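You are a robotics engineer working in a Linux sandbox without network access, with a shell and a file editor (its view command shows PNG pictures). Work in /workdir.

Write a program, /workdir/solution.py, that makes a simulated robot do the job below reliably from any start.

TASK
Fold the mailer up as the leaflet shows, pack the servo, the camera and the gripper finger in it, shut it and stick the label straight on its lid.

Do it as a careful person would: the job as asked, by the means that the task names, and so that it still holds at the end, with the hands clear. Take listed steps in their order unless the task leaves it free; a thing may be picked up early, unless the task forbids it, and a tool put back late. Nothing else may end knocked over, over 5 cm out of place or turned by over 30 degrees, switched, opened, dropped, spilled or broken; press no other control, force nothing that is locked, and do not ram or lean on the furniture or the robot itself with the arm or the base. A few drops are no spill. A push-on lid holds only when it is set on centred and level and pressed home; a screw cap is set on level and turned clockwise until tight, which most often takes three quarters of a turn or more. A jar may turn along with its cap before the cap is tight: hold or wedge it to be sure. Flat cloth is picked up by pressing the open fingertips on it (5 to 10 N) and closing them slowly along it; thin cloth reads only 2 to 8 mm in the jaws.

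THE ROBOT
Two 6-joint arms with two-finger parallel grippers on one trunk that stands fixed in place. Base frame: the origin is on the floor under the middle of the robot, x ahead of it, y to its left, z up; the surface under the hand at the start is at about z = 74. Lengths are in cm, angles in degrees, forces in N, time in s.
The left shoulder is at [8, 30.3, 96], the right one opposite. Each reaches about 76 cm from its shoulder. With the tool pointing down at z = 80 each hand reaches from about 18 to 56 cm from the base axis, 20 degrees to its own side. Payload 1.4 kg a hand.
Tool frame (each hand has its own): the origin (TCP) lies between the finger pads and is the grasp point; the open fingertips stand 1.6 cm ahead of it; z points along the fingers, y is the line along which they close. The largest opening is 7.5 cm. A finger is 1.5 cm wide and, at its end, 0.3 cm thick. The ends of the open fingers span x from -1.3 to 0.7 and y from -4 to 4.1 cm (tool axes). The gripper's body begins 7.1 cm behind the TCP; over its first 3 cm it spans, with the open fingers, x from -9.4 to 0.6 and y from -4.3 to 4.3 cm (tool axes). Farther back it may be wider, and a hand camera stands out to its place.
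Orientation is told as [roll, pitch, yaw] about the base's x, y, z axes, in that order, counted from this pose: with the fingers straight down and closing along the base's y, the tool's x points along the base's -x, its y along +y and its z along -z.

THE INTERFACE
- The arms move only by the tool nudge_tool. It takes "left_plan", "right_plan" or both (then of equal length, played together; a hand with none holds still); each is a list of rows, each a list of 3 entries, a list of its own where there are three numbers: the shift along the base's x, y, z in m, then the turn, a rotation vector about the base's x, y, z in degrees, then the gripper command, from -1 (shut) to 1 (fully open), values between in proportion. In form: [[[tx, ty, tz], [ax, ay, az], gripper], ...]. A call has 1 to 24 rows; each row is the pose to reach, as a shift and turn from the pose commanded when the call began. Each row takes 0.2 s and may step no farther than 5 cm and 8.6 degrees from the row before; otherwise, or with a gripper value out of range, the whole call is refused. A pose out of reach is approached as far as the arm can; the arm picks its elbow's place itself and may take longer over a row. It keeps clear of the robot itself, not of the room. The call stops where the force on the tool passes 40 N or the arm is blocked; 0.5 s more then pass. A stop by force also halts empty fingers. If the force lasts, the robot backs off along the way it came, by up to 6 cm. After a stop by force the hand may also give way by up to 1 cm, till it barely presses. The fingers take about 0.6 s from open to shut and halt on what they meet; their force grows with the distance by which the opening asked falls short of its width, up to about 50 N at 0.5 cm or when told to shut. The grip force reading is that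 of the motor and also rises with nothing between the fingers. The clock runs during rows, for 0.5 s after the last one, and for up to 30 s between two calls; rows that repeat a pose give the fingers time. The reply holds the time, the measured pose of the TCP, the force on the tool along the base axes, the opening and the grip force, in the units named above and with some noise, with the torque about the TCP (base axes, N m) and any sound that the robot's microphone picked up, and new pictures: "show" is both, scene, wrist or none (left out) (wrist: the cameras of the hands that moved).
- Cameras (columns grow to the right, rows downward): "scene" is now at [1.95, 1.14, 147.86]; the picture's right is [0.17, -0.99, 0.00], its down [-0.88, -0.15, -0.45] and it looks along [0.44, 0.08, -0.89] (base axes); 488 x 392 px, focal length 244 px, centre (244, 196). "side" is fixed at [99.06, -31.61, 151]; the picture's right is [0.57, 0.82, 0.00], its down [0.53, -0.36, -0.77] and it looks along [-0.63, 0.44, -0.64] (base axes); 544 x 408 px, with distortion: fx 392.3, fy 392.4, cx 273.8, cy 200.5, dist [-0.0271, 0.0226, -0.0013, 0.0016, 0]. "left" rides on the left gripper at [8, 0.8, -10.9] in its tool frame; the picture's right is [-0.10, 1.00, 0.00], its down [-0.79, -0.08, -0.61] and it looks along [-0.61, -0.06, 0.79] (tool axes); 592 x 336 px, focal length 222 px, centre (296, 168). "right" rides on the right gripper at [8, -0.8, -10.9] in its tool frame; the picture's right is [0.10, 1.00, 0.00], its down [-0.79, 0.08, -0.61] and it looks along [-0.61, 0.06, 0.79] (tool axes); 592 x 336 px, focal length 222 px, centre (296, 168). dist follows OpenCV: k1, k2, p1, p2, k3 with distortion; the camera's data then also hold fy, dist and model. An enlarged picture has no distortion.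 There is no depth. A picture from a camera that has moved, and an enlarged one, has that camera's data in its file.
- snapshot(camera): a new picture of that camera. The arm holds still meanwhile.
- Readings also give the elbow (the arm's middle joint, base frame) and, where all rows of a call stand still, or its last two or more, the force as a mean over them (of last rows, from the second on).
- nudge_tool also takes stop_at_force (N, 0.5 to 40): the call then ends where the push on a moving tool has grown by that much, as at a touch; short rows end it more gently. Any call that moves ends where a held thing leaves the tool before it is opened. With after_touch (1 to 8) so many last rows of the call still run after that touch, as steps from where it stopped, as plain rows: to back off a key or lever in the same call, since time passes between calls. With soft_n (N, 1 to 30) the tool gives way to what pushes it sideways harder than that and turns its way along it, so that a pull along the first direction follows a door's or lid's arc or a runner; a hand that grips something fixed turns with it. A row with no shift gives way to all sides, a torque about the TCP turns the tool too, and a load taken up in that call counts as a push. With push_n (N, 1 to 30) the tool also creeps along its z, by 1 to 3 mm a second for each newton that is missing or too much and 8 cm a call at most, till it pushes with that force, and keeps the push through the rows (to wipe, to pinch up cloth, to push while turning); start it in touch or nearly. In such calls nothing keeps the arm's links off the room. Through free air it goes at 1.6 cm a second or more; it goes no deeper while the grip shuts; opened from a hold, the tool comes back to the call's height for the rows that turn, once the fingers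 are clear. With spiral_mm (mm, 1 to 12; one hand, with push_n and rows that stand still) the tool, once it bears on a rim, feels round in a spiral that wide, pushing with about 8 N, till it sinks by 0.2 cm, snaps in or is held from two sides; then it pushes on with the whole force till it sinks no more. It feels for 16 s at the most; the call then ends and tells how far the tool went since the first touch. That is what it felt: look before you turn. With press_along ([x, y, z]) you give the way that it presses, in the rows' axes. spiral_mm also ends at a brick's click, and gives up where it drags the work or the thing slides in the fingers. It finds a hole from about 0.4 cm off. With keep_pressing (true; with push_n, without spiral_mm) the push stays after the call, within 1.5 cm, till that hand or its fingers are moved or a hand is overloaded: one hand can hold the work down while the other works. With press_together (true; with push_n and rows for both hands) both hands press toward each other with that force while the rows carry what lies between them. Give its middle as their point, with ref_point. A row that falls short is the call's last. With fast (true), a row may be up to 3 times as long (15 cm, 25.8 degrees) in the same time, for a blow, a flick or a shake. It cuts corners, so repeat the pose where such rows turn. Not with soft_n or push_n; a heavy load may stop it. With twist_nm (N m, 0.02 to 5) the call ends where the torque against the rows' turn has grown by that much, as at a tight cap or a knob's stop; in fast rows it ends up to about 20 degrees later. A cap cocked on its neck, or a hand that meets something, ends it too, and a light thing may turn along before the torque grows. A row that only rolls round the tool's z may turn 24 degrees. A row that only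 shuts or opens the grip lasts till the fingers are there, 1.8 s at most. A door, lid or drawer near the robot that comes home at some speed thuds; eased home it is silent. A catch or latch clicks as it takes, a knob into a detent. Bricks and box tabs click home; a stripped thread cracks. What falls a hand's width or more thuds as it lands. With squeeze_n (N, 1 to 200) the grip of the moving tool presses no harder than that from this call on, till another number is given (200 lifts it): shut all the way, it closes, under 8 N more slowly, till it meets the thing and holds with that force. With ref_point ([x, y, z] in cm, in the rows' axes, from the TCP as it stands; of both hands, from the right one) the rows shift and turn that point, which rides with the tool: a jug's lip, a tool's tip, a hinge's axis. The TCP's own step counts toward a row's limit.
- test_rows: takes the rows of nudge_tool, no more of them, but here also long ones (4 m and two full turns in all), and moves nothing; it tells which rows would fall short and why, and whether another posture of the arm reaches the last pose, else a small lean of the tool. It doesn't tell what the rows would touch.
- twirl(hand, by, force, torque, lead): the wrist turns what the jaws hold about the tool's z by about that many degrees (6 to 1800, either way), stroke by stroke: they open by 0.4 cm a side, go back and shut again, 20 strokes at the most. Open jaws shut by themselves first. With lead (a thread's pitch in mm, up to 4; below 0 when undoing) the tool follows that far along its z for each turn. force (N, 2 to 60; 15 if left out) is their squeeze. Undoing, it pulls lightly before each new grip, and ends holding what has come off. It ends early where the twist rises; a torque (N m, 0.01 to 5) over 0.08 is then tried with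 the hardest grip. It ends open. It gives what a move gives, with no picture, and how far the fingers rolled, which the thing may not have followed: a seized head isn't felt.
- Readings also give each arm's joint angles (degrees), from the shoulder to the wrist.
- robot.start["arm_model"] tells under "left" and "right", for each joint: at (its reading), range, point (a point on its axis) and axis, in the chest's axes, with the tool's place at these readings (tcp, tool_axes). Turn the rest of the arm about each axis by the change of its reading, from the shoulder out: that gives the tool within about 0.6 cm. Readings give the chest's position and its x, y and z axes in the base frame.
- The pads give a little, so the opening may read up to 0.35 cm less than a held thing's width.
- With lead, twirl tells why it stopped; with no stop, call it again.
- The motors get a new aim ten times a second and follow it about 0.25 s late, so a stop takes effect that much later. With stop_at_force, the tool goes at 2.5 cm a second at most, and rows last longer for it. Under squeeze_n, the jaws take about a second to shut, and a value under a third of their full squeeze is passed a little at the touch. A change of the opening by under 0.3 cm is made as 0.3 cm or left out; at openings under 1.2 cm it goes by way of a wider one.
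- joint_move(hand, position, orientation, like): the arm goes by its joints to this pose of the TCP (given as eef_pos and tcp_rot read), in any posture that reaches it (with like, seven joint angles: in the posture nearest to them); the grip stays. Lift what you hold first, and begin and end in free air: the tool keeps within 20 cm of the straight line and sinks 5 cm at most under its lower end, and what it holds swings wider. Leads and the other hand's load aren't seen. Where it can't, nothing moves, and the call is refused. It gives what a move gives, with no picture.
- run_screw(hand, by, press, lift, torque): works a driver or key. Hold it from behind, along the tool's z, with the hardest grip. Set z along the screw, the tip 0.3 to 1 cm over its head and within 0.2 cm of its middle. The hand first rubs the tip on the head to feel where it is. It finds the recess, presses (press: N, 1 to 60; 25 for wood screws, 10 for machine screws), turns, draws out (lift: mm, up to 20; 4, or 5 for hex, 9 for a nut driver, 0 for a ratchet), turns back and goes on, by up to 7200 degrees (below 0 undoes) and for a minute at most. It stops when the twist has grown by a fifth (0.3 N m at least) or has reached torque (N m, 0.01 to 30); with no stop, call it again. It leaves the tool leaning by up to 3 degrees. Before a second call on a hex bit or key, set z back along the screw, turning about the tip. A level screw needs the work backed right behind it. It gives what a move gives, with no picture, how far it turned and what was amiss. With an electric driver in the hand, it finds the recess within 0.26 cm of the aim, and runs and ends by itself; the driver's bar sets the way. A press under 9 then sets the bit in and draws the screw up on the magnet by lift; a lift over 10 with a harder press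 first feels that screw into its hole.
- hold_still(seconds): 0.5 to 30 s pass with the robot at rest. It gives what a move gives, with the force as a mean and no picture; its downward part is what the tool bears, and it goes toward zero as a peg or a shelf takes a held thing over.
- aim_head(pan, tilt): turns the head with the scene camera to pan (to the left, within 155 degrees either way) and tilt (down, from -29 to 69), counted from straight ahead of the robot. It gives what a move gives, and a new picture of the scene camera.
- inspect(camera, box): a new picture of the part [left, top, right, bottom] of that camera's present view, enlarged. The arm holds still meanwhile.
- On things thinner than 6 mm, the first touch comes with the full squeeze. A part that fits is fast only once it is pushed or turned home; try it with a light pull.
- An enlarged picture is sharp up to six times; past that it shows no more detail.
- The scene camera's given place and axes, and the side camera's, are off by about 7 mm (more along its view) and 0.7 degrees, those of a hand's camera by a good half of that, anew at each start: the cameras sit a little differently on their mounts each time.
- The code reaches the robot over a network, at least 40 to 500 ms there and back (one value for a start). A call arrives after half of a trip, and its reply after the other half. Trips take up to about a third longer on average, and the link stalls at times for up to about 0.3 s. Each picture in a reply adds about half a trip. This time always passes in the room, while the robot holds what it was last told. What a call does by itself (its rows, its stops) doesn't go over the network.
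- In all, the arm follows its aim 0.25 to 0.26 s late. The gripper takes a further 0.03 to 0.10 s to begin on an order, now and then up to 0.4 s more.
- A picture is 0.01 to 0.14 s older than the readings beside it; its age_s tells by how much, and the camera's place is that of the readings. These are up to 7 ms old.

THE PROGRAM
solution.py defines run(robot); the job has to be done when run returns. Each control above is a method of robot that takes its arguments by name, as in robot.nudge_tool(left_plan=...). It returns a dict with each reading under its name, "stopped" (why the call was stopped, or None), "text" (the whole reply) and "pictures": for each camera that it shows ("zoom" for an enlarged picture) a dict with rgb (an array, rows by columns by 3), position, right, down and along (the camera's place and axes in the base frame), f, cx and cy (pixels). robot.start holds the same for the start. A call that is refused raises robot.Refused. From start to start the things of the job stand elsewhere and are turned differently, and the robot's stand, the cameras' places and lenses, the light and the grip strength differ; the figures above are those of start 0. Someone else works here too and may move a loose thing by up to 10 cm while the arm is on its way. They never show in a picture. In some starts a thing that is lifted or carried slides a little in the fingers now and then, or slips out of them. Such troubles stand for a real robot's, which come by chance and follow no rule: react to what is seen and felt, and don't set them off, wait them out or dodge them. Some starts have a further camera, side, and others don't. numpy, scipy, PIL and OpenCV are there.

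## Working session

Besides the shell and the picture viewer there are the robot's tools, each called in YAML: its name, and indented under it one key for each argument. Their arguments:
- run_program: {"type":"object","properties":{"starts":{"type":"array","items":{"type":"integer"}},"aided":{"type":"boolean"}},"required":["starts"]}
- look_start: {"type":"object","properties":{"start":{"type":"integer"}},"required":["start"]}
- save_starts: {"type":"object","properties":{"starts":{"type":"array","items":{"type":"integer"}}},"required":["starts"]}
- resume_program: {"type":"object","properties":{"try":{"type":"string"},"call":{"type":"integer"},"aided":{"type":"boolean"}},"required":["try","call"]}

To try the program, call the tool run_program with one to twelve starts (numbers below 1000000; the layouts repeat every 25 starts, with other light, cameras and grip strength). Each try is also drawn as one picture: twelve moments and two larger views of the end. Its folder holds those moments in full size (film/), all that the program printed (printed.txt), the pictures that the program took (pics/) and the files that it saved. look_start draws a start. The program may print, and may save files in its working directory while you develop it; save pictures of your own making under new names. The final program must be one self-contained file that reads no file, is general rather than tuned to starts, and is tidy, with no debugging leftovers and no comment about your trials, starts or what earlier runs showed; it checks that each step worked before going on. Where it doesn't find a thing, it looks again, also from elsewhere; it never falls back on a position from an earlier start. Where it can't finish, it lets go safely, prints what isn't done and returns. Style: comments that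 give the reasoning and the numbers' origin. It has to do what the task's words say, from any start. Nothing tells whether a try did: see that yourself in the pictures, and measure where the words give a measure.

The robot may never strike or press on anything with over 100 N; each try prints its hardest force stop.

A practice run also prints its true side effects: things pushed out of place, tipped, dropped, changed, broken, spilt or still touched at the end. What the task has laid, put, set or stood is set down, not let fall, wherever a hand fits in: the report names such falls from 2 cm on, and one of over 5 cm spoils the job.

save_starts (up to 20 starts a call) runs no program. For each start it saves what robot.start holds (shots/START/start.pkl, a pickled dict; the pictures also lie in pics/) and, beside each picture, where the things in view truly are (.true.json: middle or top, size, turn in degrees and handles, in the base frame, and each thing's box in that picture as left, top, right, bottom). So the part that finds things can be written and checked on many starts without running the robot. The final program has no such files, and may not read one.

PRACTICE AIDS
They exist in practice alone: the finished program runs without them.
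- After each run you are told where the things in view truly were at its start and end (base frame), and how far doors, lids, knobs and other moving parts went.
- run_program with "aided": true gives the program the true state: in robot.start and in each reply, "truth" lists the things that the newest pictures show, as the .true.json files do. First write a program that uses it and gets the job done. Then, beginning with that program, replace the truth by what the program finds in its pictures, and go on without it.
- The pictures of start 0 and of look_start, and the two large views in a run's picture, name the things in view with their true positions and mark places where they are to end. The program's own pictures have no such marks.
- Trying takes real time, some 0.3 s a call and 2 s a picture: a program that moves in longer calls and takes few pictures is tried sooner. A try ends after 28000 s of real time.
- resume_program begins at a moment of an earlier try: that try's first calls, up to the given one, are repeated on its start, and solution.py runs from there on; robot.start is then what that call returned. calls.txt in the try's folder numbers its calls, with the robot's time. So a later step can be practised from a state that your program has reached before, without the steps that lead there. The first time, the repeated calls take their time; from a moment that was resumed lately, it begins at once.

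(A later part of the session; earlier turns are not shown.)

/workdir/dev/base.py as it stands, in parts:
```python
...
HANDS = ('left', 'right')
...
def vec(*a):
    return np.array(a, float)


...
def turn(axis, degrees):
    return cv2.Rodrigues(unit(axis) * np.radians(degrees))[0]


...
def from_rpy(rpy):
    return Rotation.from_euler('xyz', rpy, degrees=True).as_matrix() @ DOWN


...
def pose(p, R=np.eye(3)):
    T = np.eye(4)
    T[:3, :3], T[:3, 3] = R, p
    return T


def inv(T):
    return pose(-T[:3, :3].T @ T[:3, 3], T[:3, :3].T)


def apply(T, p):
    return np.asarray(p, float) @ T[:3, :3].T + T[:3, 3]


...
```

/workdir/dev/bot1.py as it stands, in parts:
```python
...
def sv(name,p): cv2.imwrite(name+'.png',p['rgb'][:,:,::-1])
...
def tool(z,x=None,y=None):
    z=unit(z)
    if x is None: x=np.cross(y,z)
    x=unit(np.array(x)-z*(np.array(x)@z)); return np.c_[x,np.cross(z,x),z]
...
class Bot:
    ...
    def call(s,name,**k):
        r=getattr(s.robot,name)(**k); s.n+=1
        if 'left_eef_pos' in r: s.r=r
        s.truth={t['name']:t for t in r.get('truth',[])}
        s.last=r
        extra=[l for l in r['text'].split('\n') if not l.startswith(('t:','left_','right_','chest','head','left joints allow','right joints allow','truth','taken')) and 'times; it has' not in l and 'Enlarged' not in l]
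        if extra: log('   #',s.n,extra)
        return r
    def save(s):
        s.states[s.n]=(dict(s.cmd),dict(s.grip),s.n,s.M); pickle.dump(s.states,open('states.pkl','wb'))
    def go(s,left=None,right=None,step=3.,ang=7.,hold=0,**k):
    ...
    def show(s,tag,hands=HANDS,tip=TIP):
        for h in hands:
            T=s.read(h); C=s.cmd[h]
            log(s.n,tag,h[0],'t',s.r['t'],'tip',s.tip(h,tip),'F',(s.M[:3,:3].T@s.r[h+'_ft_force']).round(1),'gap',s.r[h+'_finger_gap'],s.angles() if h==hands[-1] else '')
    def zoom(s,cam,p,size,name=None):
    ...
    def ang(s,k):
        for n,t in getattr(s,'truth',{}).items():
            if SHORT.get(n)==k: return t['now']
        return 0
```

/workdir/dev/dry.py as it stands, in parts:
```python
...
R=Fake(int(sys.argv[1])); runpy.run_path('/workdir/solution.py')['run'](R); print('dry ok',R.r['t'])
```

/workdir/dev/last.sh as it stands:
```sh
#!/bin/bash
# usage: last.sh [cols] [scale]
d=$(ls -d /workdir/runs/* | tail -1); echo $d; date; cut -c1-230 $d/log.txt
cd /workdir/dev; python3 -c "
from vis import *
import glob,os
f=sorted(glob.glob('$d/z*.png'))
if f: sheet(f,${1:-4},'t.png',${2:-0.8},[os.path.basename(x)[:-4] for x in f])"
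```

```bash
cd /workdir; bash dev/last.sh
```

```text
/workdir/runs/011_start9
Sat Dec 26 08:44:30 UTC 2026
== 20 7
5 press r t 14.5 tip [  2.9  -14.53   0.26] F [ 0.5 -0.4  4.1] gap 2.99  M=[41.5, -2.2, 74.1],-100.0,0
6 push r t 18.0 tip [  3.04 -12.77   0.29] F [ 0.3 -7.7  3.8] gap 3.05  M=[41.5, -2.2, 74.1],-100.0,0
7 z0 r t 19.1 tip [  3.14 -12.6    0.33] F [ 2.8 -7.  -0.5] gap 3.06  M=[41.7, -2.2, 74.1],-100.0,0
8 z0.3 r t 20.0 tip [  3.14 -12.6    0.34] F [ 1.5 -6.4 -0.4] gap 3.05  M=[41.7, -2.3, 74.1],-100.0,0
9 z0.6 r t 20.9 tip [  3.19 -12.53   0.36] F [ 0.6 -5.8  0. ] gap 3.05  M=[41.7, -2.3, 74.1],-100.0,0
10 z0.9 r t 21.7 tip [  3.21 -12.51   0.4 ] F [-0.1 -5.2 -1.7] gap 3.05  M=[41.8, -2.3, 74.1],-100.0,0
11 z1.2 r t 22.6 tip [  3.23 -12.49   0.65] F [ 0.1 -5.4 -2.6] gap 3.05 F=2.3 M=[41.8, -2.3, 74.1],-99.0,0
12 z1.6 r t 23.7 tip [  3.23 -12.45   0.96] F [ 0.2 -5.1 -1.5] gap 3.05 F=4.9 M=[41.8, -2.3, 74.1],-99.0,0
13 off r t 24.8 tip [  3.03 -14.03   1.96] F [-2.   1.4 -0.4] gap 3.0 F=0.5 M=[41.8, -2.3, 74.1],-99.0,0
== 8 7
16 press r t 28.8 tip [  2.81 -14.46   0.15] F [0.2 0.2 1.5] gap 3.0 F=0.5 M=[41.8, -2.3, 74.1],-99.0,0
17 push r t 32.5 tip [  2.99 -12.78   0.16] F [ 1.4 -7.6  1.3] gap 3.06  M=[41.8, -2.3, 74.1],-99.0,0
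18 z0 r t 33.5 tip [  2.99 -12.76   0.19] F [ 1.5 -7.3 -0.3] gap 3.06  M=[41.8, -2.3, 74.1],-99.0,0
19 z0.3 r t 34.5 tip [  3.   -12.73   0.23] F [ 0.9 -8.  -1.2] gap 3.06  M=[41.8, -2.3, 74.1],-99.0,0
20 z0.6 r t 35.3 tip [  3.02 -12.73   0.33] F [ 0.2 -6.6 -0.5] gap 3.06 F=0.9 M=[41.8, -2.3, 74.1],-99.0,0
21 z0.9 r t 36.2 tip [  3.05 -12.71   0.35] F [ 1.  -6.4 -1.6] gap 3.05 F=1 M=[41.8, -2.3, 74.1],-99.0,0
22 z1.2 r t 37.1 tip [  3.08 -12.63   0.44] F [-2.3 -5.2 -2.1] gap 3.06 F=1.4 M=[41.9, -2.4, 74.1],-99.0,0
   # 23 ['right hand out of reach, approached as far as the arm can: row 2 (row 2: the arm would meet the other arm; short by 0.3 cm and 0.0 degrees)']
   stopped None
```

```bash
cd /workdir/dev; cat > e6.py <<'EOF'
OFFS={'left':vec(0.82,-0.67,1.67,-2.29,1.29,0.36),'right':vec(-0.67,0.52,-0.3,0.51,-0.91,-4.87)}
def run(robot):
    b=Bot(robot,robot.start,OFFS); b.M=pose([41.5,-2.2,74.0],turn([0,0,1],-100.2))
    RL=tool([0.75,-0.1,-1],x=[-1,0,0]); tl=vec(0.6,0,1.6)
    gap=3; g=gap/3.75-1; al,f=20,6
    a=np.radians(al); RR=tool([0,np.sin(a),-np.cos(a)],x=[1,0,0])
    sg=-np.sign(RR[1,1]); tip=vec(0.05,sg*gap/2,1.6)
    at=lambda v,z:b.at([4,v,z],RR,tip)
    b.go(left=(b.at([-1,4.5,8],RL,tl),-1),right=(at(-14.3,10),g))
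    b.go(left=b.at([-1,4.5,1.5],RL,tl),right=at(-14.3,1.8))
    b.go(left=(b.at([-1,4.5,0.3],RL,tl),-1,[0,0,-22]),right=(at(-14.3,0),g,[0,0,-2]),step=0.35); b.show('press',tip=tip)
    b.go(right=(at(-12.95,0),g,[0,f,-2]),step=0.35); b.show('push',['right'],tip)
    for an in (0,5,10,15,20,25,30,35,40):
        t=np.radians(an); ff=f*min(1,(45-an)/25)
        b.go(right=(at(-6.15-6.8*np.cos(t),6.8*np.sin(t)),g,[0,ff,2.5]),step=0.3); b.show(f'arc{an}',['right'],tip)
    b.go(right=(at(-10.3,3.2),g),step=0.4); b.show('under',['right'],tip)
    b.go(right=(at(-9.5,2.5),g),step=0.4); b.show('under',['right'],tip)
    b.call('snapshot',camera='right'); sv('z00',b.last['pictures']['right'])
    b.go(right=[at(-11,1),at(-11,0.2)],step=0.5); b.show('back',['right'],tip)
    for an in (60,90,110,130):
        ts=np.radians(np.arange(30,an+1,10))
        b.go(right=[at(-6.15-4.5*np.cos(t),4.5*np.sin(t)) for t in ts],step=1); b.show(f'arc{an}',['right'],tip)
        if an==110: b.zoom('scene',[3,-4,2],40)
        b.go(right=[at(-6.15-4.5*np.cos(t),4.5*np.sin(t)) for t in ts[::-1]]+[at(-11,1)],step=1); b.show(f'back{an}',['right'],tip)
        b.call('hold_still',seconds=2); b.show('2s',['right'],tip)
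    b.call('hold_still',seconds=10); b.zoom('scene',[3,-4,2],40)
EOF
cat base.py bot1.py e6.py > ../solution.py; python3 dry.py 9
```

```text
dry ok 47.89999999999999
```

run_program:
  starts: [9]
  aided: true

```text
start 9: the program ran to its end; ended at 75 s after 33 calls; force stops 0; side effects: spares box is still touched; picture: runs/012_start9/film.png
truly, at the start (base frame, cm): mailer middle [41.5, -2.2, 74.1], turned -100.0 degrees; servo middle [28.5, 40.4, 74.9], turned 28.0 degrees; mailer inside top [41.9, -2.3, 74.3], turned -100.0 degrees; camera middle [27.8, 25.1, 74.9], turned 112.0 degrees; gripper finger middle [45.3, 44.8, 74.9], turned 16.0 degrees; label middle [33.0, -38.2, 81.5], turned -105.0 degrees; mailer left front ear middle [34.4, 11.6, 74.1], turned to -0.0 degrees (shut 90.0, open 0.0); label feeder middle [37.1, -39.3, 77.7], turned -105.0 degrees; mailer left inner wall middle [45.2, 18.1, 74.1], turned to 0.0 degrees (shut 90.0, open 0.0); mailer left wall top middle [44.5, 14.5, 74.1], turned to 0.0 degrees (shut 90.0, open 0.0); mailer left outer wall middle [43.9, 10.8, 74.1], turned to 0.0 degrees (shut 90.0, open 0.0); mailer front wall middle [32.1, -0.5, 74.1], turned to 0.0 degrees (shut 90.0, open 0.0); mailer left back ear middle [53.0, 8.2, 74.1], turned to 0.0 degrees (shut 90.0, open 0.0); mailer right inner wall middle [37.8, -22.5, 74.1], turned to 0.0 degrees (shut 90.0, open 0.0); mailer right wall top middle [38.5, -18.9, 74.1], turned to 0.0 degrees (shut 90.0, open 0.0); mailer back wall middle [50.9, -3.9, 74.1], turned to -0.0 degrees (shut 90.0, open 0.0)
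truly, at the end (base frame, cm): mailer middle [41.7, -2.3, 74.1], turned -99.0 degrees; servo middle [28.5, 40.4, 74.9], turned 28.0 degrees; mailer inside top [42.1, -2.4, 74.3], turned -99.0 degrees; camera middle [27.8, 25.1, 74.9], turned 112.0 degrees; gripper finger middle [45.3, 44.8, 74.9], turned 16.0 degrees; label middle [33.0, -38.2, 81.5], turned -105.0 degrees; mailer front wall middle [32.3, -0.7, 74.2], turned to 0.2 degrees (shut 90.0, open 0.0); mailer back wall middle [51.1, -3.8, 74.2], turned to 0.0 degrees (shut 90.0, open 0.0); mailer right front ear middle [30.4, -12.9, 74.2], turned to -0.0 degrees (shut 90.0, open 0.0); mailer left back ear middle [53.0, 8.3, 74.2], turned to 0.0 degrees (shut 90.0, open 0.0); mailer left outer wall middle [43.8, 10.8, 74.2], turned to 0.0 degrees (shut 90.0, open 0.0); mailer right outer wall middle [39.5, -15.4, 74.2], turned to 0.1 degrees (shut 90.0, open 0.0); mailer left wall top middle [44.5, 14.5, 74.2], turned to -0.0 degrees (shut 90.0, open 0.0); mailer lid middle [60.4, -5.4, 74.2], turned to -0.1 degrees (shut 90.0, open 0.0); mailer right back ear middle [49.0, -15.9, 74.2], turned to 0.0 degrees (shut 90.0, open 0.0); mailer left front ear middle [34.4, 11.3, 74.2], turned to 0.0 degrees (shut 90.0, open 0.0)
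truly, parts that move: mailer left front ear turns from 90 (shut) to 0 (open) degrees: -0 at the start, -0 to -0 on the way, 0 at the end; mailer left inner wall turns from 90 (shut) to 0 (open) degrees: 0 at the start, 0 to 0 on the way, 0 at the end; mailer left wall top turns from 90 (shut) to 0 (open) degrees: 0 at the start, 0 to 0 on the way, -0 at the end; mailer left outer wall turns from 90 (shut) to 0 (open) degrees: 0 at the start, 0 to 0 on the way, 0 at the end; mailer front wall turns from 90 (shut) to 0 (open) degrees: 0 at the start, 0 to 4.3 on the way, 0.2 at the end; mailer left back ear turns from 90 (shut) to 0 (open) degrees: 0 at the start, 0 to 0 on the way, 0 at the end; mailer right inner wall turns from 90 (shut) to 0 (open) degrees: 0 at the start, 0 to 0 on the way, 0 at the end; mailer right wall top turns from 90 (shut) to 0 (open) degrees: 0 at the start, 0 to 0 on the way, -0 at the end
```

```bash
cd /workdir; bash dev/last.sh
```

```text
/workdir/runs/012_start9
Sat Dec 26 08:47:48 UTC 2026
4 press l t 13.3 tip [-1.63  4.86 -0.1 ] F [-0.4 -0.2 21.6] gap 0.0 
4 press r t 13.3 tip [  3.98 -14.5    0.24] F [-0.6 -0.3  2.7] gap 2.99  M=[41.5, -2.2, 74.1],-100.0,0
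5 push r t 16.4 tip [  3.75 -12.87   0.26] F [ 0.3 -6.8  3.1] gap 3.04  M=[41.5, -2.2, 74.1],-100.0,0
6 arc0 r t 18.0 tip [  3.91 -12.68   0.31] F [ 1.1 -7.  -0.9] gap 3.05  M=[41.6, -2.2, 74.1],-100.0,0
7 arc5 r t 19.1 tip [  3.9  -12.65   0.42] F [ 0.2 -5.5 -1.4] gap 3.05 F=0.7 M=[41.6, -2.2, 74.1],-100.0,0
8 arc10 r t 20.2 tip [  4.   -12.58   0.86] F [ 0.  -4.7 -1.4] gap 3.04 F=4.3 M=[41.7, -2.3, 74.1],-99.0,0
9 arc15 r t 21.3 tip [  3.97 -10.37   2.47] F [ 1.  -0.6  0.2] gap 3.0  M=[41.7, -2.3, 74.1],-99.0,0
10 arc20 r t 22.6 tip [ 3.49 -9.83  3.15] F [ 0.3 -0.5 -0.8] gap 3.0  M=[41.7, -2.3, 74.1],-99.0,0
11 arc25 r t 23.6 tip [ 3.63 -9.8   3.58] F [-0.6 -0.4 -0.4] gap 3.0  M=[41.7, -2.3, 74.1],-99.0,0
12 arc30 r t 24.7 tip [ 3.69 -9.97  3.97] F [-0.2  0.4 -1.1] gap 3.0  M=[41.7, -2.3, 74.1],-99.0,0
13 arc35 r t 25.8 tip [  3.69 -10.23   4.45] F [ 0.7 -0.2 -0.9] gap 3.0  M=[41.7, -2.3, 74.1],-99.0,0
14 arc40 r t 26.9 tip [  3.8  -10.47   4.63] F [-0.4 -0.2 -0.9] gap 3.0  M=[41.7, -2.3, 74.1],-99.0,0
15 under r t 28.5 tip [  3.94 -10.16   3.54] F [-0.1 -0.8  0.3] gap 3.0  M=[41.7, -2.3, 74.1],-99.0,0
16 under r t 29.8 tip [ 4.14 -9.51  2.68] F [ 0.5 -0.   1.6] gap 3.0  M=[41.7, -2.3, 74.1],-99.0,0
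18 back r t 32.2 tip [  3.75 -10.74   0.65] F [0.7 1.1 1.4] gap 3.0  M=[41.7, -2.3, 74.1],-99.0,0
19 arc60 r t 34.1 tip [ 4.25 -8.56  3.3 ] F [ 0.1  0.  -0.6] gap 3.0  M=[41.7, -2.3, 74.1],-99.0,0
20 back60 r t 36.0 tip [  3.68 -10.78   1.4 ] F [-1.  -0.2  1.5] gap 3.0  M=[41.7, -2.3, 74.1],-99.0,0
21 2s r t 38.6 tip [  3.69 -10.78   1.4 ] F [-0.   0.1 -0.2] gap 3.0  M=[41.7, -2.3, 74.1],-99.0,0
22 arc90 r t 40.9 tip [ 4.03 -6.25  4.5 ] F [ 1.5 -0.4 -0.9] gap 3.0  M=[41.7, -2.3, 74.1],-99.0,0
23 back90 r t 43.4 tip [  3.7  -10.86   1.35] F [-0.2  0.8  0.2] gap 3.0  M=[41.7, -2.3, 74.1],-99.0,0
24 2s r t 46.1 tip [  3.7  -10.87   1.34] F [-0.5 -0.1  0.9] gap 3.0  M=[41.7, -2.3, 74.1],-99.0,0
25 arc110 r t 48.8 tip [ 4.12 -4.67  4.65] F [ 0.4 -1.   0.8] gap 3.0  M=[41.7, -2.3, 74.1],-99.0,0
26 pic 1 None  M=[41.7, -2.3, 74.1],-99.0,0
27 back110 r t 51.9 tip [  3.78 -10.79   1.46] F [0.2 0.1 0.8] gap 3.0  M=[41.7, -2.3, 74.1],-99.0,0
28 2s r t 54.6 tip [  3.79 -10.8    1.46] F [0.1 0.3 0. ] gap 3.0  M=[41.7, -2.3, 74.1],-99.0,0
29 arc130 r t 57.7 tip [ 4.08 -3.37  3.7 ] F [ 1.8 -2.   0.2] gap 3.0  M=[41.7, -2.3, 74.1],-99.0,0
30 back130 r t 61.0 tip [  3.85 -10.83   1.3 ] F [1.4 1.1 1. ] gap 3.0  M=[41.7, -2.3, 74.1],-99.0,0
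31 2s r t 63.7 tip [  3.85 -10.84   1.3 ] F [-0.4  0.2  0.8] gap 3.0  M=[41.7, -2.3, 74.1],-99.0,0
33 pic 2 None  M=[41.7, -2.3, 74.1],-99.0,0
```

```bash
cd /workdir/dev; cat > e7.py <<'EOF'
OFFS={'left':vec(0.82,-0.67,1.67,-2.29,1.29,0.36),'right':vec(-0.67,0.52,-0.3,0.51,-0.91,-4.87)}
def run(robot):
    b=Bot(robot,robot.start,OFFS); b.M=pose([41.5,-2.2,74.0],turn([0,0,1],-100.2))
    RH=tool([-0.6,0.1,-1],x=[1,0,0]); tl=vec(0.6,0,1.6)
    gap=3; g=gap/3.75-1; f=5
    def fr(al):
        a=np.radians(al); R=tool([np.sin(a),0,-np.cos(a)],x=[0,-1,0]); return R,vec(0.05,-np.sign(R[0,1])*gap/2,1.6)
    RR,tip=fr(20)
    at=lambda u,z:b.at([u,0,z],RR,tip); H=['left']
    b.go(right=(b.at([0,0,8],RH,tl),-1),left=(at(-25.4,10),g))
    b.go(right=b.at([0,0,1.5],RH,tl),left=at(-25.4,1.8))
    b.go(right=(b.at([0,0,0.3],RH,tl),-1,[0,0,-20]),left=(at(-25.4,0),g,[0,0,-2]),step=0.35); b.show('press',tip=tip)
    b.go(left=(at(-24,0),g,[f,0,-2]),step=0.35); b.show('push',H,tip)
    for z in (0.5,1,1.5,2,2.5,3,3.5,4,4.5,5):
        b.go(left=(at(-24+z*z/22,z),g,[f*min(1,(7.5-z)/5),0,2]),step=0.3); b.show(f'z{z}',H,tip)
        if z>1.4 and b.ang('Lo')<2: break
    b.go(left=at(-26.5,4),step=1); b.show('off',H,tip)
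    b.call('hold_still',seconds=2); b.show('2s',H,tip)
    RR,tip=fr(45)
    b.go(left=at(-26,2))
    b.go(left=(at(-25.5,0),g,[0,0,-1]),step=0.35); b.show('down',H,tip)
    b.go(left=(at(-23,0),g,[2,0,-1]),step=0.35); b.show('in',H,tip)
    b.go(left=(at(-22,1.5),g),step=0.5); b.show('in',H,tip)
    b.zoom('scene',[-15,0,2],40)
    b.call('snapshot',camera='left'); sv('z00',b.last['pictures']['left'])
EOF
cat base.py bot1.py e7.py > ../solution.py; python3 dry.py 9
```

```text
dry ok 27.7
```

run_program:
  starts: [9]
  aided: true

```text
start 9: the program ran to its end; ended at 38 s after 20 calls; force stops 0; side effects: spares box is still touched; picture: runs/013_start9/film.png
truly, at the start (base frame, cm): mailer middle [41.5, -2.2, 74.1], turned -100.0 degrees; servo middle [28.5, 40.4, 74.9], turned 28.0 degrees; mailer inside top [41.9, -2.3, 74.3], turned -100.0 degrees; camera middle [27.8, 25.1, 74.9], turned 112.0 degrees; gripper finger middle [45.3, 44.8, 74.9], turned 16.0 degrees; label middle [33.0, -38.2, 81.5], turned -105.0 degrees; mailer left front ear middle [34.4, 11.6, 74.1], turned to -0.0 degrees (shut 90.0, open 0.0); label feeder middle [37.1, -39.3, 77.7], turned -105.0 degrees; mailer left inner wall middle [45.2, 18.1, 74.1], turned to 0.0 degrees (shut 90.0, open 0.0); mailer left wall top middle [44.5, 14.5, 74.1], turned to 0.0 degrees (shut 90.0, open 0.0); mailer left outer wall middle [43.9, 10.8, 74.1], turned to 0.0 degrees (shut 90.0, open 0.0); mailer front wall middle [32.1, -0.5, 74.1], turned to 0.0 degrees (shut 90.0, open 0.0); mailer left back ear middle [53.0, 8.2, 74.1], turned to 0.0 degrees (shut 90.0, open 0.0); mailer right inner wall middle [37.8, -22.5, 74.1], turned to 0.0 degrees (shut 90.0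, open 0.0); mailer right wall top middle [38.5, -18.9, 74.1], turned to 0.0 degrees (shut 90.0, open 0.0); mailer back wall middle [50.9, -3.9, 74.1], turned to -0.0 degrees (shut 90.0, open 0.0)
truly, at the end (base frame, cm): mailer middle [41.5, -2.2, 74.1], turned -100.0 degrees; servo middle [28.5, 40.4, 74.9], turned 28.0 degrees; mailer inside top [41.9, -2.3, 74.3], turned -100.0 degrees; camera middle [27.8, 25.1, 74.9], turned 112.0 degrees; gripper finger middle [45.3, 44.8, 74.9], turned 16.0 degrees; label middle [33.0, -38.2, 81.5], turned -105.0 degrees; mailer left inner wall middle [45.2, 18.1, 74.2], turned to 0.1 degrees (shut 90.0, open 0.0); mailer left wall top middle [44.5, 14.5, 74.2], turned to -0.0 degrees (shut 90.0, open 0.0); mailer front wall middle [32.1, -0.5, 74.1], turned to 0.0 degrees (shut 90.0, open 0.0); mailer left outer wall middle [43.9, 10.8, 74.2], turned to 0.0 degrees (shut 90.0, open 0.0); mailer back wall middle [50.9, -3.9, 74.1], turned to 0.0 degrees (shut 90.0, open 0.0); mailer right outer wall middle [39.1, -15.2, 74.2], turned to 0.0 degrees (shut 90.0, open 0.0); mailer right front ear middle [30.0, -12.6, 74.2], turned to 0.0 degrees (shut 90.0, open 0.0); mailer left front ear middle [34.4, 11.5, 74.2], turned to 0.0 degrees (shut 90.0, open 0.0); mailer left back ear middle [53.0, 8.2, 74.2], turned to 0.0 degrees (shut 90.0, open 0.0); mailer right back ear middle [48.6, -15.9, 74.2], turned to 0.0 degrees (shut 90.0, open 0.0)
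truly, parts that move: mailer left front ear turns from 90 (shut) to 0 (open) degrees: -0 at the start, -0 to -0 on the way, 0 at the end; mailer left inner wall turns from 90 (shut) to 0 (open) degrees: 0 at the start, 0 to 5.6 on the way, 0.1 at the end; mailer left wall top turns from 90 (shut) to 0 (open) degrees: 0 at the start, 0 to 6 on the way, -0 at the end; mailer left outer wall turns from 90 (shut) to 0 (open) degrees: 0 at the start, 0 to 6.2 on the way, 0 at the end; mailer front wall turns from 90 (shut) to 0 (open) degrees: 0 at the start, 0 to 0 on the way, 0 at the end; mailer left back ear turns from 90 (shut) to 0 (open) degrees: 0 at the start, 0 to 0 on the way, 0 at the end; mailer right inner wall turns from 90 (shut) to 0 (open) degrees: 0 at the start, 0 to 0 on the way, 0 at the end; mailer right wall top turns from 90 (shut) to 0 (open) degrees: 0 at the start, 0 to 0 on the way, -0 at the end
```

```bash
cd /workdir; bash dev/last.sh
```

```text
/workdir/runs/013_start9
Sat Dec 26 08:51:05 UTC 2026
4 press l t 13.3 tip [-25.48  -0.08  -0.07] F [ 0.4 -1.3 -0.7] gap 3.0 
4 press r t 13.3 tip [ 1.19 -2.83  0.05] F [ 1.8 -1.5 22.6] gap 0.0  M=[41.5, -2.2, 74.1],-100.0,0
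5 push l t 16.4 tip [-23.43  -0.08  -0.07] F [-4.  -0.9  1. ] gap 3.02  M=[41.5, -2.2, 74.1],-100.0,0
6 z0.5 l t 18.2 tip [-23.37  -0.09   0.29] F [-3.8  0.7 -0.6] gap 3.04 Lo=1.2 M=[41.5, -2.2, 74.1],-100.0,0
7 z1 l t 19.3 tip [-23.34  -0.1    0.92] F [-4.1 -0.4 -1.8] gap 3.04 Lo=2.3 Lt=1.7 Li=1.5 M=[41.5, -2.2, 74.1],-100.0,0
8 z1.5 l t 20.4 tip [-23.29  -0.12   1.33] F [-3.9  0.3 -1. ] gap 3.02 Lo=3.3 Lt=2.5 Li=2.2 M=[41.5, -2.2, 74.1],-100.0,0
9 z2 l t 21.5 tip [-23.24  -0.12   1.89] F [-3.9 -0.2 -1.1] gap 3.02 Lo=4.4 Lt=3.8 Li=3.4 M=[41.5, -2.2, 74.1],-100.0,0
10 z2.5 l t 22.6 tip [-23.1   -0.14   2.49] F [-5.2  0.6 -0.6] gap 3.04 Lo=4.7 Lt=5.9 Li=5.6 M=[41.5, -2.2, 74.1],-100.0,0
11 z3 l t 23.6 tip [-23.06  -0.1    2.84] F [-3.  -0.2 -1.6] gap 3.02 Lo=6.2 Lt=6 Li=5.6 M=[41.5, -2.2, 74.1],-100.0,0
12 z3.5 l t 24.7 tip [-21.77  -0.33   3.63] F [-1.   1.8 -1. ] gap 3.0  M=[41.5, -2.2, 74.1],-100.0,0
13 off l t 26.6 tip [-26.28   0.14   4.24] F [ 0.5 -0.2 -0.6] gap 3.0  M=[41.5, -2.2, 74.1],-100.0,0
14 2s l t 29.3 tip [-26.29   0.12   4.24] F [ 0.4 -0.7 -0.1] gap 3.0  M=[41.5, -2.2, 74.1],-100.0,0
16 down l t 32.8 tip [-25.95   0.26   0.09] F [-0.5  0.3  1.6] gap 2.99  M=[41.5, -2.2, 74.1],-100.0,0
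17 in l t 35.5 tip [-23.39   0.3    0.11] F [-5.   1.2  4.9] gap 3.0  M=[41.5, -2.2, 74.1],-100.0,0
18 in l t 37.0 tip [-22.41   0.02   0.66] F [-1.4  3.  -0.8] gap 3.0  M=[41.5, -2.2, 74.1],-100.0,0
19 pic 1 None  M=[41.5, -2.2, 74.1],-100.0,0
```

```bash
cd /workdir/dev; cat > e8.py <<'EOF'
OFFS={'left':vec(0.82,-0.67,1.67,-2.29,1.29,0.36),'right':vec(-0.67,0.52,-0.3,0.51,-0.91,-4.87)}
SG={'left':-1,'right':1}
def run(robot):
    b=Bot(robot,robot.start,OFFS); b.M=pose([41.5,-2.2,74.0],turn([0,0,1],-100.2))
    gap=2; g=gap/3.75-1; f=9
    def fr(h,al):
        a=np.radians(al); R=tool([-SG[h]*np.sin(a),0,-np.cos(a)],x=[0,-1,0]); return R,vec(0.05,SG[h]*np.sign(R[0,1])*gap/2,1.6)
    def both(u,z,F=(0,0),al=18,**k):
        b.go(**{h:(b.at([SG[h]*u,0,z],*fr(h,al)),g,[-SG[h]*F[0],0,F[1]]) for h in HANDS},**k)
    def show(tag,al=18):
        for h in HANDS: b.show(tag,[h],fr(h,al)[1])
    both(25.3,12); both(25.3,1.8); both(25.3,0,(0,-3),step=0.35); show('down')
    both(24,0,(1,-3),step=0.35); both(23.8,0,(f,-3),step=0.35); show('push')
    for an in (5,10,15,20,30,40,50,60,70):
        t=np.radians(an)
        both(17+6.8*np.cos(t),6.8*np.sin(t),(f*np.cos(t)-2*np.sin(t),-f*np.sin(t)+2*np.cos(t)),step=0.35); show(f'arc{an}')
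        if an>15 and max(b.ang('Li'),b.ang('Ri'))<2: break
    b.zoom('scene',[0,0,2],60)
    both(21,9,step=1); show('off'); both(23,12); show('off')
    b.call('hold_still',seconds=2); show('2s')
    b.call('hold_still',seconds=10); show('12s')
    b.zoom('scene',[0,0,2],60)
EOF
cat base.py bot1.py e8.py > ../solution.py; python3 dry.py 9
```

```text
dry ok 17.3
```

run_program:
  starts: [9]
  aided: true

```text
start 9: the program ran to its end; ended at 33 s after 15 calls; force stops 0; side effects: none; picture: runs/014_start9/film.png
truly, at the start (base frame, cm): mailer middle [41.5, -2.2, 74.1], turned -100.0 degrees; servo middle [28.5, 40.4, 74.9], turned 28.0 degrees; mailer inside top [41.9, -2.3, 74.3], turned -100.0 degrees; camera middle [27.8, 25.1, 74.9], turned 112.0 degrees; gripper finger middle [45.3, 44.8, 74.9], turned 16.0 degrees; label middle [33.0, -38.2, 81.5], turned -105.0 degrees; mailer left front ear middle [34.4, 11.6, 74.1], turned to -0.0 degrees (shut 90.0, open 0.0); label feeder middle [37.1, -39.3, 77.7], turned -105.0 degrees; mailer left inner wall middle [45.2, 18.1, 74.1], turned to 0.0 degrees (shut 90.0, open 0.0); mailer left wall top middle [44.5, 14.5, 74.1], turned to 0.0 degrees (shut 90.0, open 0.0); mailer left outer wall middle [43.9, 10.8, 74.1], turned to 0.0 degrees (shut 90.0, open 0.0); mailer front wall middle [32.1, -0.5, 74.1], turned to 0.0 degrees (shut 90.0, open 0.0); mailer left back ear middle [53.0, 8.2, 74.1], turned to 0.0 degrees (shut 90.0, open 0.0); mailer right inner wall middle [37.8, -22.5, 74.1], turned to 0.0 degrees (shut 90.0, open 0.0); mailer right wall top middle [38.5, -18.9, 74.1], turned to 0.0 degrees (shut 90.0, open 0.0); mailer back wall middle [50.9, -3.9, 74.1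], turned to -0.0 degrees (shut 90.0, open 0.0)
truly, at the end (base frame, cm): mailer middle [41.5, -2.4, 74.2], turned -100.0 degrees; servo middle [28.5, 40.4, 74.9], turned 28.0 degrees; mailer inside top [41.9, -2.4, 74.3], turned -100.0 degrees; camera middle [27.8, 25.1, 74.9], turned 112.0 degrees; gripper finger middle [45.3, 44.8, 74.9], turned 16.0 degrees; label middle [33.0, -38.2, 81.5], turned -105.0 degrees; mailer left inner wall middle [45.1, 18.0, 74.3], turned to 0.9 degrees (shut 90.0, open 0.0); mailer right inner wall middle [37.9, -22.7, 74.2], turned to 0.1 degrees (shut 90.0, open 0.0); mailer right wall top middle [38.6, -19.1, 74.2], turned to -0.0 degrees (shut 90.0, open 0.0); mailer left wall top middle [44.5, 14.4, 74.2], turned to 0.8 degrees (shut 90.0, open 0.0); mailer right outer wall middle [39.2, -15.4, 74.2], turned to 0.0 degrees (shut 90.0, open 0.0); mailer left outer wall middle [43.8, 10.7, 74.2], turned to 0.2 degrees (shut 90.0, open 0.0); label feeder middle [37.1, -39.3, 77.7], turned -105.0 degrees; mailer right front ear middle [30.1, -12.8, 74.2], turned to 0.0 degrees (shut 90.0, open 0.0); mailer right back ear middle [48.7, -16.1, 74.2], turned to 0.0 degrees (shut 90.0, open 0.0); mailer left front ear middle [34.4, 11.3, 74.2], turned to 0.0 degrees (shut 90.0, open 0.0)
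truly, parts that move: mailer left front ear turns from 90 (shut) to 0 (open) degrees: -0 at the start, -0 to -0 on the way, 0 at the end; mailer left inner wall turns from 90 (shut) to 0 (open) degrees: 0 at the start, 0 to 2 on the way, 0.9 at the end; mailer left wall top turns from 90 (shut) to 0 (open) degrees: 0 at the start, 0 to 2.2 on the way, 0.8 at the end; mailer left outer wall turns from 90 (shut) to 0 (open) degrees: 0 at the start, 0 to 1.8 on the way, 0.2 at the end; mailer front wall turns from 90 (shut) to 0 (open) degrees: 0 at the start, 0 to 0 on the way, 0 at the end; mailer left back ear turns from 90 (shut) to 0 (open) degrees: 0 at the start, 0 to 0 on the way, 0 at the end; mailer right inner wall turns from 90 (shut) to 0 (open) degrees: 0 at the start, 0 to 4 on the way, 0.1 at the end; mailer right wall top turns from 90 (shut) to 0 (open) degrees: 0 at the start, 0 to 4.1 on the way, -0 at the end
```

```bash
cd /workdir; bash dev/last.sh
```

```text
/workdir/runs/014_start9
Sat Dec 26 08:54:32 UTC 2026
3 down l t 5.8 tip [-25.44   0.06  -0.13] F [0.3 1.  0.7] gap 1.99  M=[41.5, -2.2, 74.1],-100.0,0
3 down r t 5.8 tip [25.63  0.26 -0.18] F [ 0.3 -0.9  1.1] gap 2.0  M=[41.5, -2.2, 74.1],-100.0,0
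5 push l t 10.9 tip [-23.63   0.    -0.1 ] F [-9.4  0.3  2.2] gap 2.08  M=[41.7, -1.8, 74.2],-101.0,0
5 push r t 10.9 tip [23.5  -0.08 -0.05] F [ 8.1 -1.8  0.5] gap 2.07  M=[41.7, -1.8, 74.2],-101.0,0
6 arc5 l t 12.8 tip [-23.59  -0.25   0.09] F [-8.4  1.9 -1.9] gap 2.08 Ro=0.9 M=[41.6, -1.8, 74.2],-101.0,0
6 arc5 r t 12.8 tip [23.49 -0.19  0.2 ] F [ 7.7  0.4 -0.9] gap 2.07 Ro=0.9 M=[41.6, -1.8, 74.2],-101.0,0
7 arc10 l t 13.9 tip [-23.6   -0.37   0.53] F [-9.  -0.  -0.9] gap 2.07 Lo=1.7 Lt=0.6 Li=0.5 Ro=1.4 Rt=2.1 Ri=2 M=[41.6, -1.8, 74.2],-100.0,0
7 arc10 r t 13.9 tip [23.47 -0.12  0.79] F [ 7.6  0.2 -1.3] gap 2.07 Lo=1.7 Lt=0.6 Li=0.5 Ro=1.4 Rt=2.1 Ri=2 M=[41.6, -1.8, 74.2],-100.0,0
8 arc15 l t 15.0 tip [-23.55  -0.21   0.91] F [-7.1  1.  -0.9] gap 2.07 Lo=1.8 Lt=2.2 Li=2 Ro=1.4 Rt=4.1 Ri=4 M=[41.6, -1.9, 74.1],-101.0,0
8 arc15 r t 15.0 tip [23.46 -0.17  1.27] F [ 7.  -0.3 -0.1] gap 2.06 Lo=1.8 Lt=2.2 Li=2 Ro=1.4 Rt=4.1 Ri=4 M=[41.6, -1.9, 74.1],-101.0,0
9 arc20 l t 16.1 tip [-20.3   -0.74   1.86] F [ 0.3 -0.5 -0.6] gap 2.0 Lt=0.8 Li=0.9 M=[41.5, -2.4, 74.2],-100.0,0
9 arc20 r t 16.1 tip [20.91 -0.5   2.32] F [-0.6  0.3 -1.5] gap 2.0 Lt=0.8 Li=0.9 M=[41.5, -2.4, 74.2],-100.0,0
10 pic 1 None Lt=0.8 Li=0.9 M=[41.5, -2.4, 74.2],-100.0,0
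11 off l t 18.4 tip [-21.1   -0.3    8.23] F [ 0.2 -2.3 -0.8] gap 2.0 Lt=0.8 Li=0.9 M=[41.5, -2.4, 74.2],-100.0,0
11 off r t 18.4 tip [21.05 -0.2   8.35] F [ 0.7 -0.6 -1. ] gap 2.0 Lt=0.8 Li=0.9 M=[41.5, -2.4, 74.2],-100.0,0
12 off l t 19.5 tip [-22.76  -0.08  11.21] F [ 1.1 -0.5 -1.1] gap 2.0 Lt=0.8 Li=0.9 M=[41.5, -2.4, 74.2],-100.0,0
12 off r t 19.5 tip [22.76 -0.28 11.57] F [ 0.1 -0.9 -0.3] gap 2.0 Lt=0.8 Li=0.9 M=[41.5, -2.4, 74.2],-100.0,0
13 2s l t 22.2 tip [-22.76  -0.05  11.24] F [-0.3  0.9 -0.6] gap 2.0 Lt=0.8 Li=0.9 M=[41.5, -2.4, 74.2],-100.0,0
13 2s r t 22.2 tip [22.77 -0.24 11.59] F [-0.1 -0.5 -0.5] gap 2.0 Lt=0.8 Li=0.9 M=[41.5, -2.4, 74.2],-100.0,0
14 12s l t 32.9 tip [-22.84   0.02  11.32] F [ 0.1  0.9 -0.8] gap 2.0 Lt=0.8 Li=0.9 M=[41.5, -2.4, 74.2],-100.0,0
14 12s r t 32.9 tip [22.79 -0.16 11.64] F [ 0.2 -0.5 -1. ] gap 2.0 Lt=0.8 Li=0.9 M=[41.5, -2.4, 74.2],-100.0,0
15 pic 2 None Lt=0.8 Li=0.9 M=[41.5, -2.4, 74.2],-100.0,0
```

```bash
cd /workdir/dev; cat >> bot1.py <<'EOF'
def tipzoom(b,h,tip,w=50,name='tip'):
    P=b.cams[h]; C=inv(pose(b.st[h+'_eef_pos'],from_rpy(b.st[h+'_tcp_rot'])))@pose(P['position'],np.c_[P['right'],P['down'],P['along']])
    d=apply(inv(C),tip); u=P['cx']+P['f']*d[0]/d[2]; v=P['cy']+P['f']*d[1]/d[2]; hh=w*336/592
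    r=b.call('inspect',camera=h,box=[int(u-w),int(v-hh),int(u+w),int(v+hh)])
    b.k+=1; sv(f'z{b.k:02d}_{b.n}_{name}',r['pictures']['zoom']); b.save()
EOF
sed -i 's/s.cams=dict(st\[.pictures.\]); s.offs=offs/s.cams=dict(st["pictures"]); s.offs=offs; s.st=st/' bot1.py
cat > e9.py <<'EOF'
OFFS={'left':vec(0.82,-0.67,1.67,-2.29,1.29,0.36),'right':vec(-0.67,0.52,-0.3,0.51,-0.91,-4.87)}
SG={'left':-1,'right':1}
def run(robot):
    b=Bot(robot,robot.start,OFFS); b.M=pose([41.5,-2.2,74.0],turn([0,0,1],-100.2))
    gap=2; g=gap/3.75-1; f=7
    def fr(h,al):
        a=np.radians(al); R=tool([-SG[h]*np.sin(a),0,-np.cos(a)],x=[0,-1,0]); return R,vec(0.05,SG[h]*np.sign(R[0,1])*gap/2,1.6)
    def both(u,z,F=(0,0),al=18,zl=0,**k):
        b.go(left=(b.at([-max(u,23.8),0,max(zl,0)],*fr('left',al)),g,[F[0],0,-3]),right=(b.at([u,0,z],*fr('right',al)),g,[-F[0],0,F[1]]),**k)
    def show(tag,al=18):
        b.show(tag,['right'],fr('right',al)[1])
    tz=lambda n:tipzoom(b,'right',fr('right',18)[1],name=n)
    both(25.3,12,zl=12); both(25.3,1.8,zl=1.8); both(25.3,0,(0,-3),step=0.35); show('down'); tz('down')
    both(24,0,(1,-3),step=0.35); show('touch'); tz('touch');both(23.8,0,(f,-3),step=0.35); show('push'); tz('push')
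    for an in (5,10,12,14,16,18,20,22,24,26,28,30,33,36,40):
        t=np.radians(an)
        both(17+6.8*np.cos(t),6.8*np.sin(t),(f*np.cos(t)-2*np.sin(t),-f*np.sin(t)+2*np.cos(t)),step=0.35); show(f'arc{an}'); tz(f'arc{an}')
        if an>15 and b.ang('Ri')<1.5: break
EOF
cat base.py bot1.py e9.py > ../solution.py; python3 dry.py 9
```

```text
dry ok 13.799999999999999
```

run_program:
  starts: [9]
  aided: true

```text
start 9: the program ran to its end; ended at 22 s after 24 calls; force stops 0; side effects: none; picture: runs/015_start9/film.png
truly, at the start (base frame, cm): mailer middle [41.5, -2.2, 74.1], turned -100.0 degrees; servo middle [28.5, 40.4, 74.9], turned 28.0 degrees; mailer inside top [41.9, -2.3, 74.3], turned -100.0 degrees; camera middle [27.8, 25.1, 74.9], turned 112.0 degrees; gripper finger middle [45.3, 44.8, 74.9], turned 16.0 degrees; label middle [33.0, -38.2, 81.5], turned -105.0 degrees; mailer left front ear middle [34.4, 11.6, 74.1], turned to -0.0 degrees (shut 90.0, open 0.0); label feeder middle [37.1, -39.3, 77.7], turned -105.0 degrees; mailer left inner wall middle [45.2, 18.1, 74.1], turned to 0.0 degrees (shut 90.0, open 0.0); mailer left wall top middle [44.5, 14.5, 74.1], turned to 0.0 degrees (shut 90.0, open 0.0); mailer left outer wall middle [43.9, 10.8, 74.1], turned to 0.0 degrees (shut 90.0, open 0.0); mailer front wall middle [32.1, -0.5, 74.1], turned to 0.0 degrees (shut 90.0, open 0.0); mailer left back ear middle [53.0, 8.2, 74.1], turned to 0.0 degrees (shut 90.0, open 0.0); mailer right inner wall middle [37.8, -22.5, 74.1], turned to 0.0 degrees (shut 90.0, open 0.0); mailer right wall top middle [38.5, -18.9, 74.1], turned to 0.0 degrees (shut 90.0, open 0.0); mailer back wall middle [50.9, -3.9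, 74.1], turned to -0.0 degrees (shut 90.0, open 0.0)
truly, at the end (base frame, cm): mailer middle [41.5, -3.7, 74.2], turned -99.0 degrees; servo middle [28.5, 40.4, 74.9], turned 28.0 degrees; mailer inside top [41.9, -3.8, 74.3], turned -99.0 degrees; camera middle [27.8, 25.1, 74.9], turned 112.0 degrees; gripper finger middle [45.3, 44.8, 74.9], turned 16.0 degrees; label middle [33.0, -38.2, 81.5], turned -105.0 degrees; mailer left inner wall middle [44.9, 16.7, 74.2], turned to -0.0 degrees (shut 90.0, open 0.0); mailer right inner wall middle [38.2, -24.1, 74.2], turned to 0.3 degrees (shut 90.0, open 0.0); mailer right wall top middle [38.8, -20.4, 74.2], turned to 0.1 degrees (shut 90.0, open 0.0); mailer left wall top middle [44.3, 13.1, 74.2], turned to -0.0 degrees (shut 90.0, open 0.0); mailer right outer wall middle [39.4, -16.8, 74.2], turned to 0.0 degrees (shut 90.0, open 0.0); mailer left outer wall middle [43.7, 9.4, 74.2], turned to 0.0 degrees (shut 90.0, open 0.0); mailer right front ear middle [30.2, -14.2, 74.2], turned to 0.0 degrees (shut 90.0, open 0.0); mailer right back ear middle [48.8, -17.3, 74.2], turned to 0.0 degrees (shut 90.0, open 0.0); mailer left front ear middle [34.3, 9.9, 74.2], turned to 0.0 degrees (shut 90.0, open 0.0); mailer left back ear middle [52.8, 6.9, 74.2], turned to 0.0 degrees (shut 90.0, open 0.0)
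truly, parts that move: mailer left front ear turns from 90 (shut) to 0 (open) degrees: -0 at the start, -0 to -0 on the way, 0 at the end; mailer left inner wall turns from 90 (shut) to 0 (open) degrees: 0 at the start, 0 to 0 on the way, -0 at the end; mailer left wall top turns from 90 (shut) to 0 (open) degrees: 0 at the start, 0 to 0 on the way, -0 at the end; mailer left outer wall turns from 90 (shut) to 0 (open) degrees: 0 at the start, 0 to 0.2 on the way, 0 at the end; mailer front wall turns from 90 (shut) to 0 (open) degrees: 0 at the start, 0 to 0 on the way, 0 at the end; mailer left back ear turns from 90 (shut) to 0 (open) degrees: 0 at the start, 0 to 0 on the way, 0 at the end; mailer right inner wall turns from 90 (shut) to 0 (open) degrees: 0 at the start, 0 to 4.5 on the way, 0.3 at the end; mailer right wall top turns from 90 (shut) to 0 (open) degrees: 0 at the start, 0 to 4.7 on the way, 0.1 at the end
```

```bash
cd /workdir; bash dev/last.sh 4 0.8
```

```text
/workdir/runs/015_start9
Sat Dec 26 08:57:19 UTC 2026
3 down r t 5.8 tip [25.65 -0.02 -0.22] F [ 0.6 -1.5  1.9] gap 2.0  M=[41.5, -2.2, 74.1],-100.0,0
5 touch r t 8.0 tip [24.22  0.01 -0.14] F [-1.  -0.2 -0.9] gap 2.0  M=[41.5, -2.2, 74.1],-100.0,0
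7 push r t 10.9 tip [23.43 -0.07 -0.09] F [ 6.2 -0.   1.9] gap 2.04  M=[41.7, -1.6, 74.1],-101.0,0
9 arc5 r t 12.9 tip [23.42 -0.06  0.3 ] F [ 6.1  0.8 -1.7] gap 2.05 Ro=1.2 M=[41.7, -1.6, 74.1],-101.0,0
11 arc10 r t 14.2 tip [23.41 -0.05  0.8 ] F [ 4.4  0.1 -0.6] gap 2.04 Ro=1.9 Rt=1.6 Ri=1.5 M=[41.6, -1.6, 74.1],-101.0,0
13 arc12 r t 15.4 tip [23.39 -0.03  1.04] F [ 5.   0.8 -0.9] gap 2.04 Ro=2.2 Rt=2.3 Ri=2.1 M=[41.7, -1.7, 74.2],-101.0,0
15 arc14 r t 16.6 tip [23.37 -0.07  1.26] F [ 4.   0.3 -0.2] gap 2.04 Ro=2.7 Rt=2.8 Ri=2.5 M=[41.6, -1.7, 74.2],-101.0,0
17 arc16 r t 17.7 tip [23.35 -0.11  1.44] F [ 4.6  1.3 -0.6] gap 2.04 Ro=2.8 Rt=3.4 Ri=3.2 M=[41.6, -1.7, 74.1],-101.0,0
19 arc18 r t 18.8 tip [23.27 -0.1   1.75] F [6.2 0.8 0. ] gap 2.05 Ro=2.9 Rt=4.6 Ri=4.4 M=[41.6, -1.6, 74.1],-101.0,0
21 arc20 r t 20.0 tip [23.29 -0.11  1.82] F [5.  0.4 0.2] gap 2.04 Ro=3.2 Rt=4.7 Ri=4.5 M=[41.6, -1.6, 74.1],-101.0,0
23 arc22 r t 21.4 tip [22.57 -0.05  2.47] F [-0.2 -0.5  0.9] gap 2.0  M=[41.7, -2.4, 74.2],-101.0,0
```

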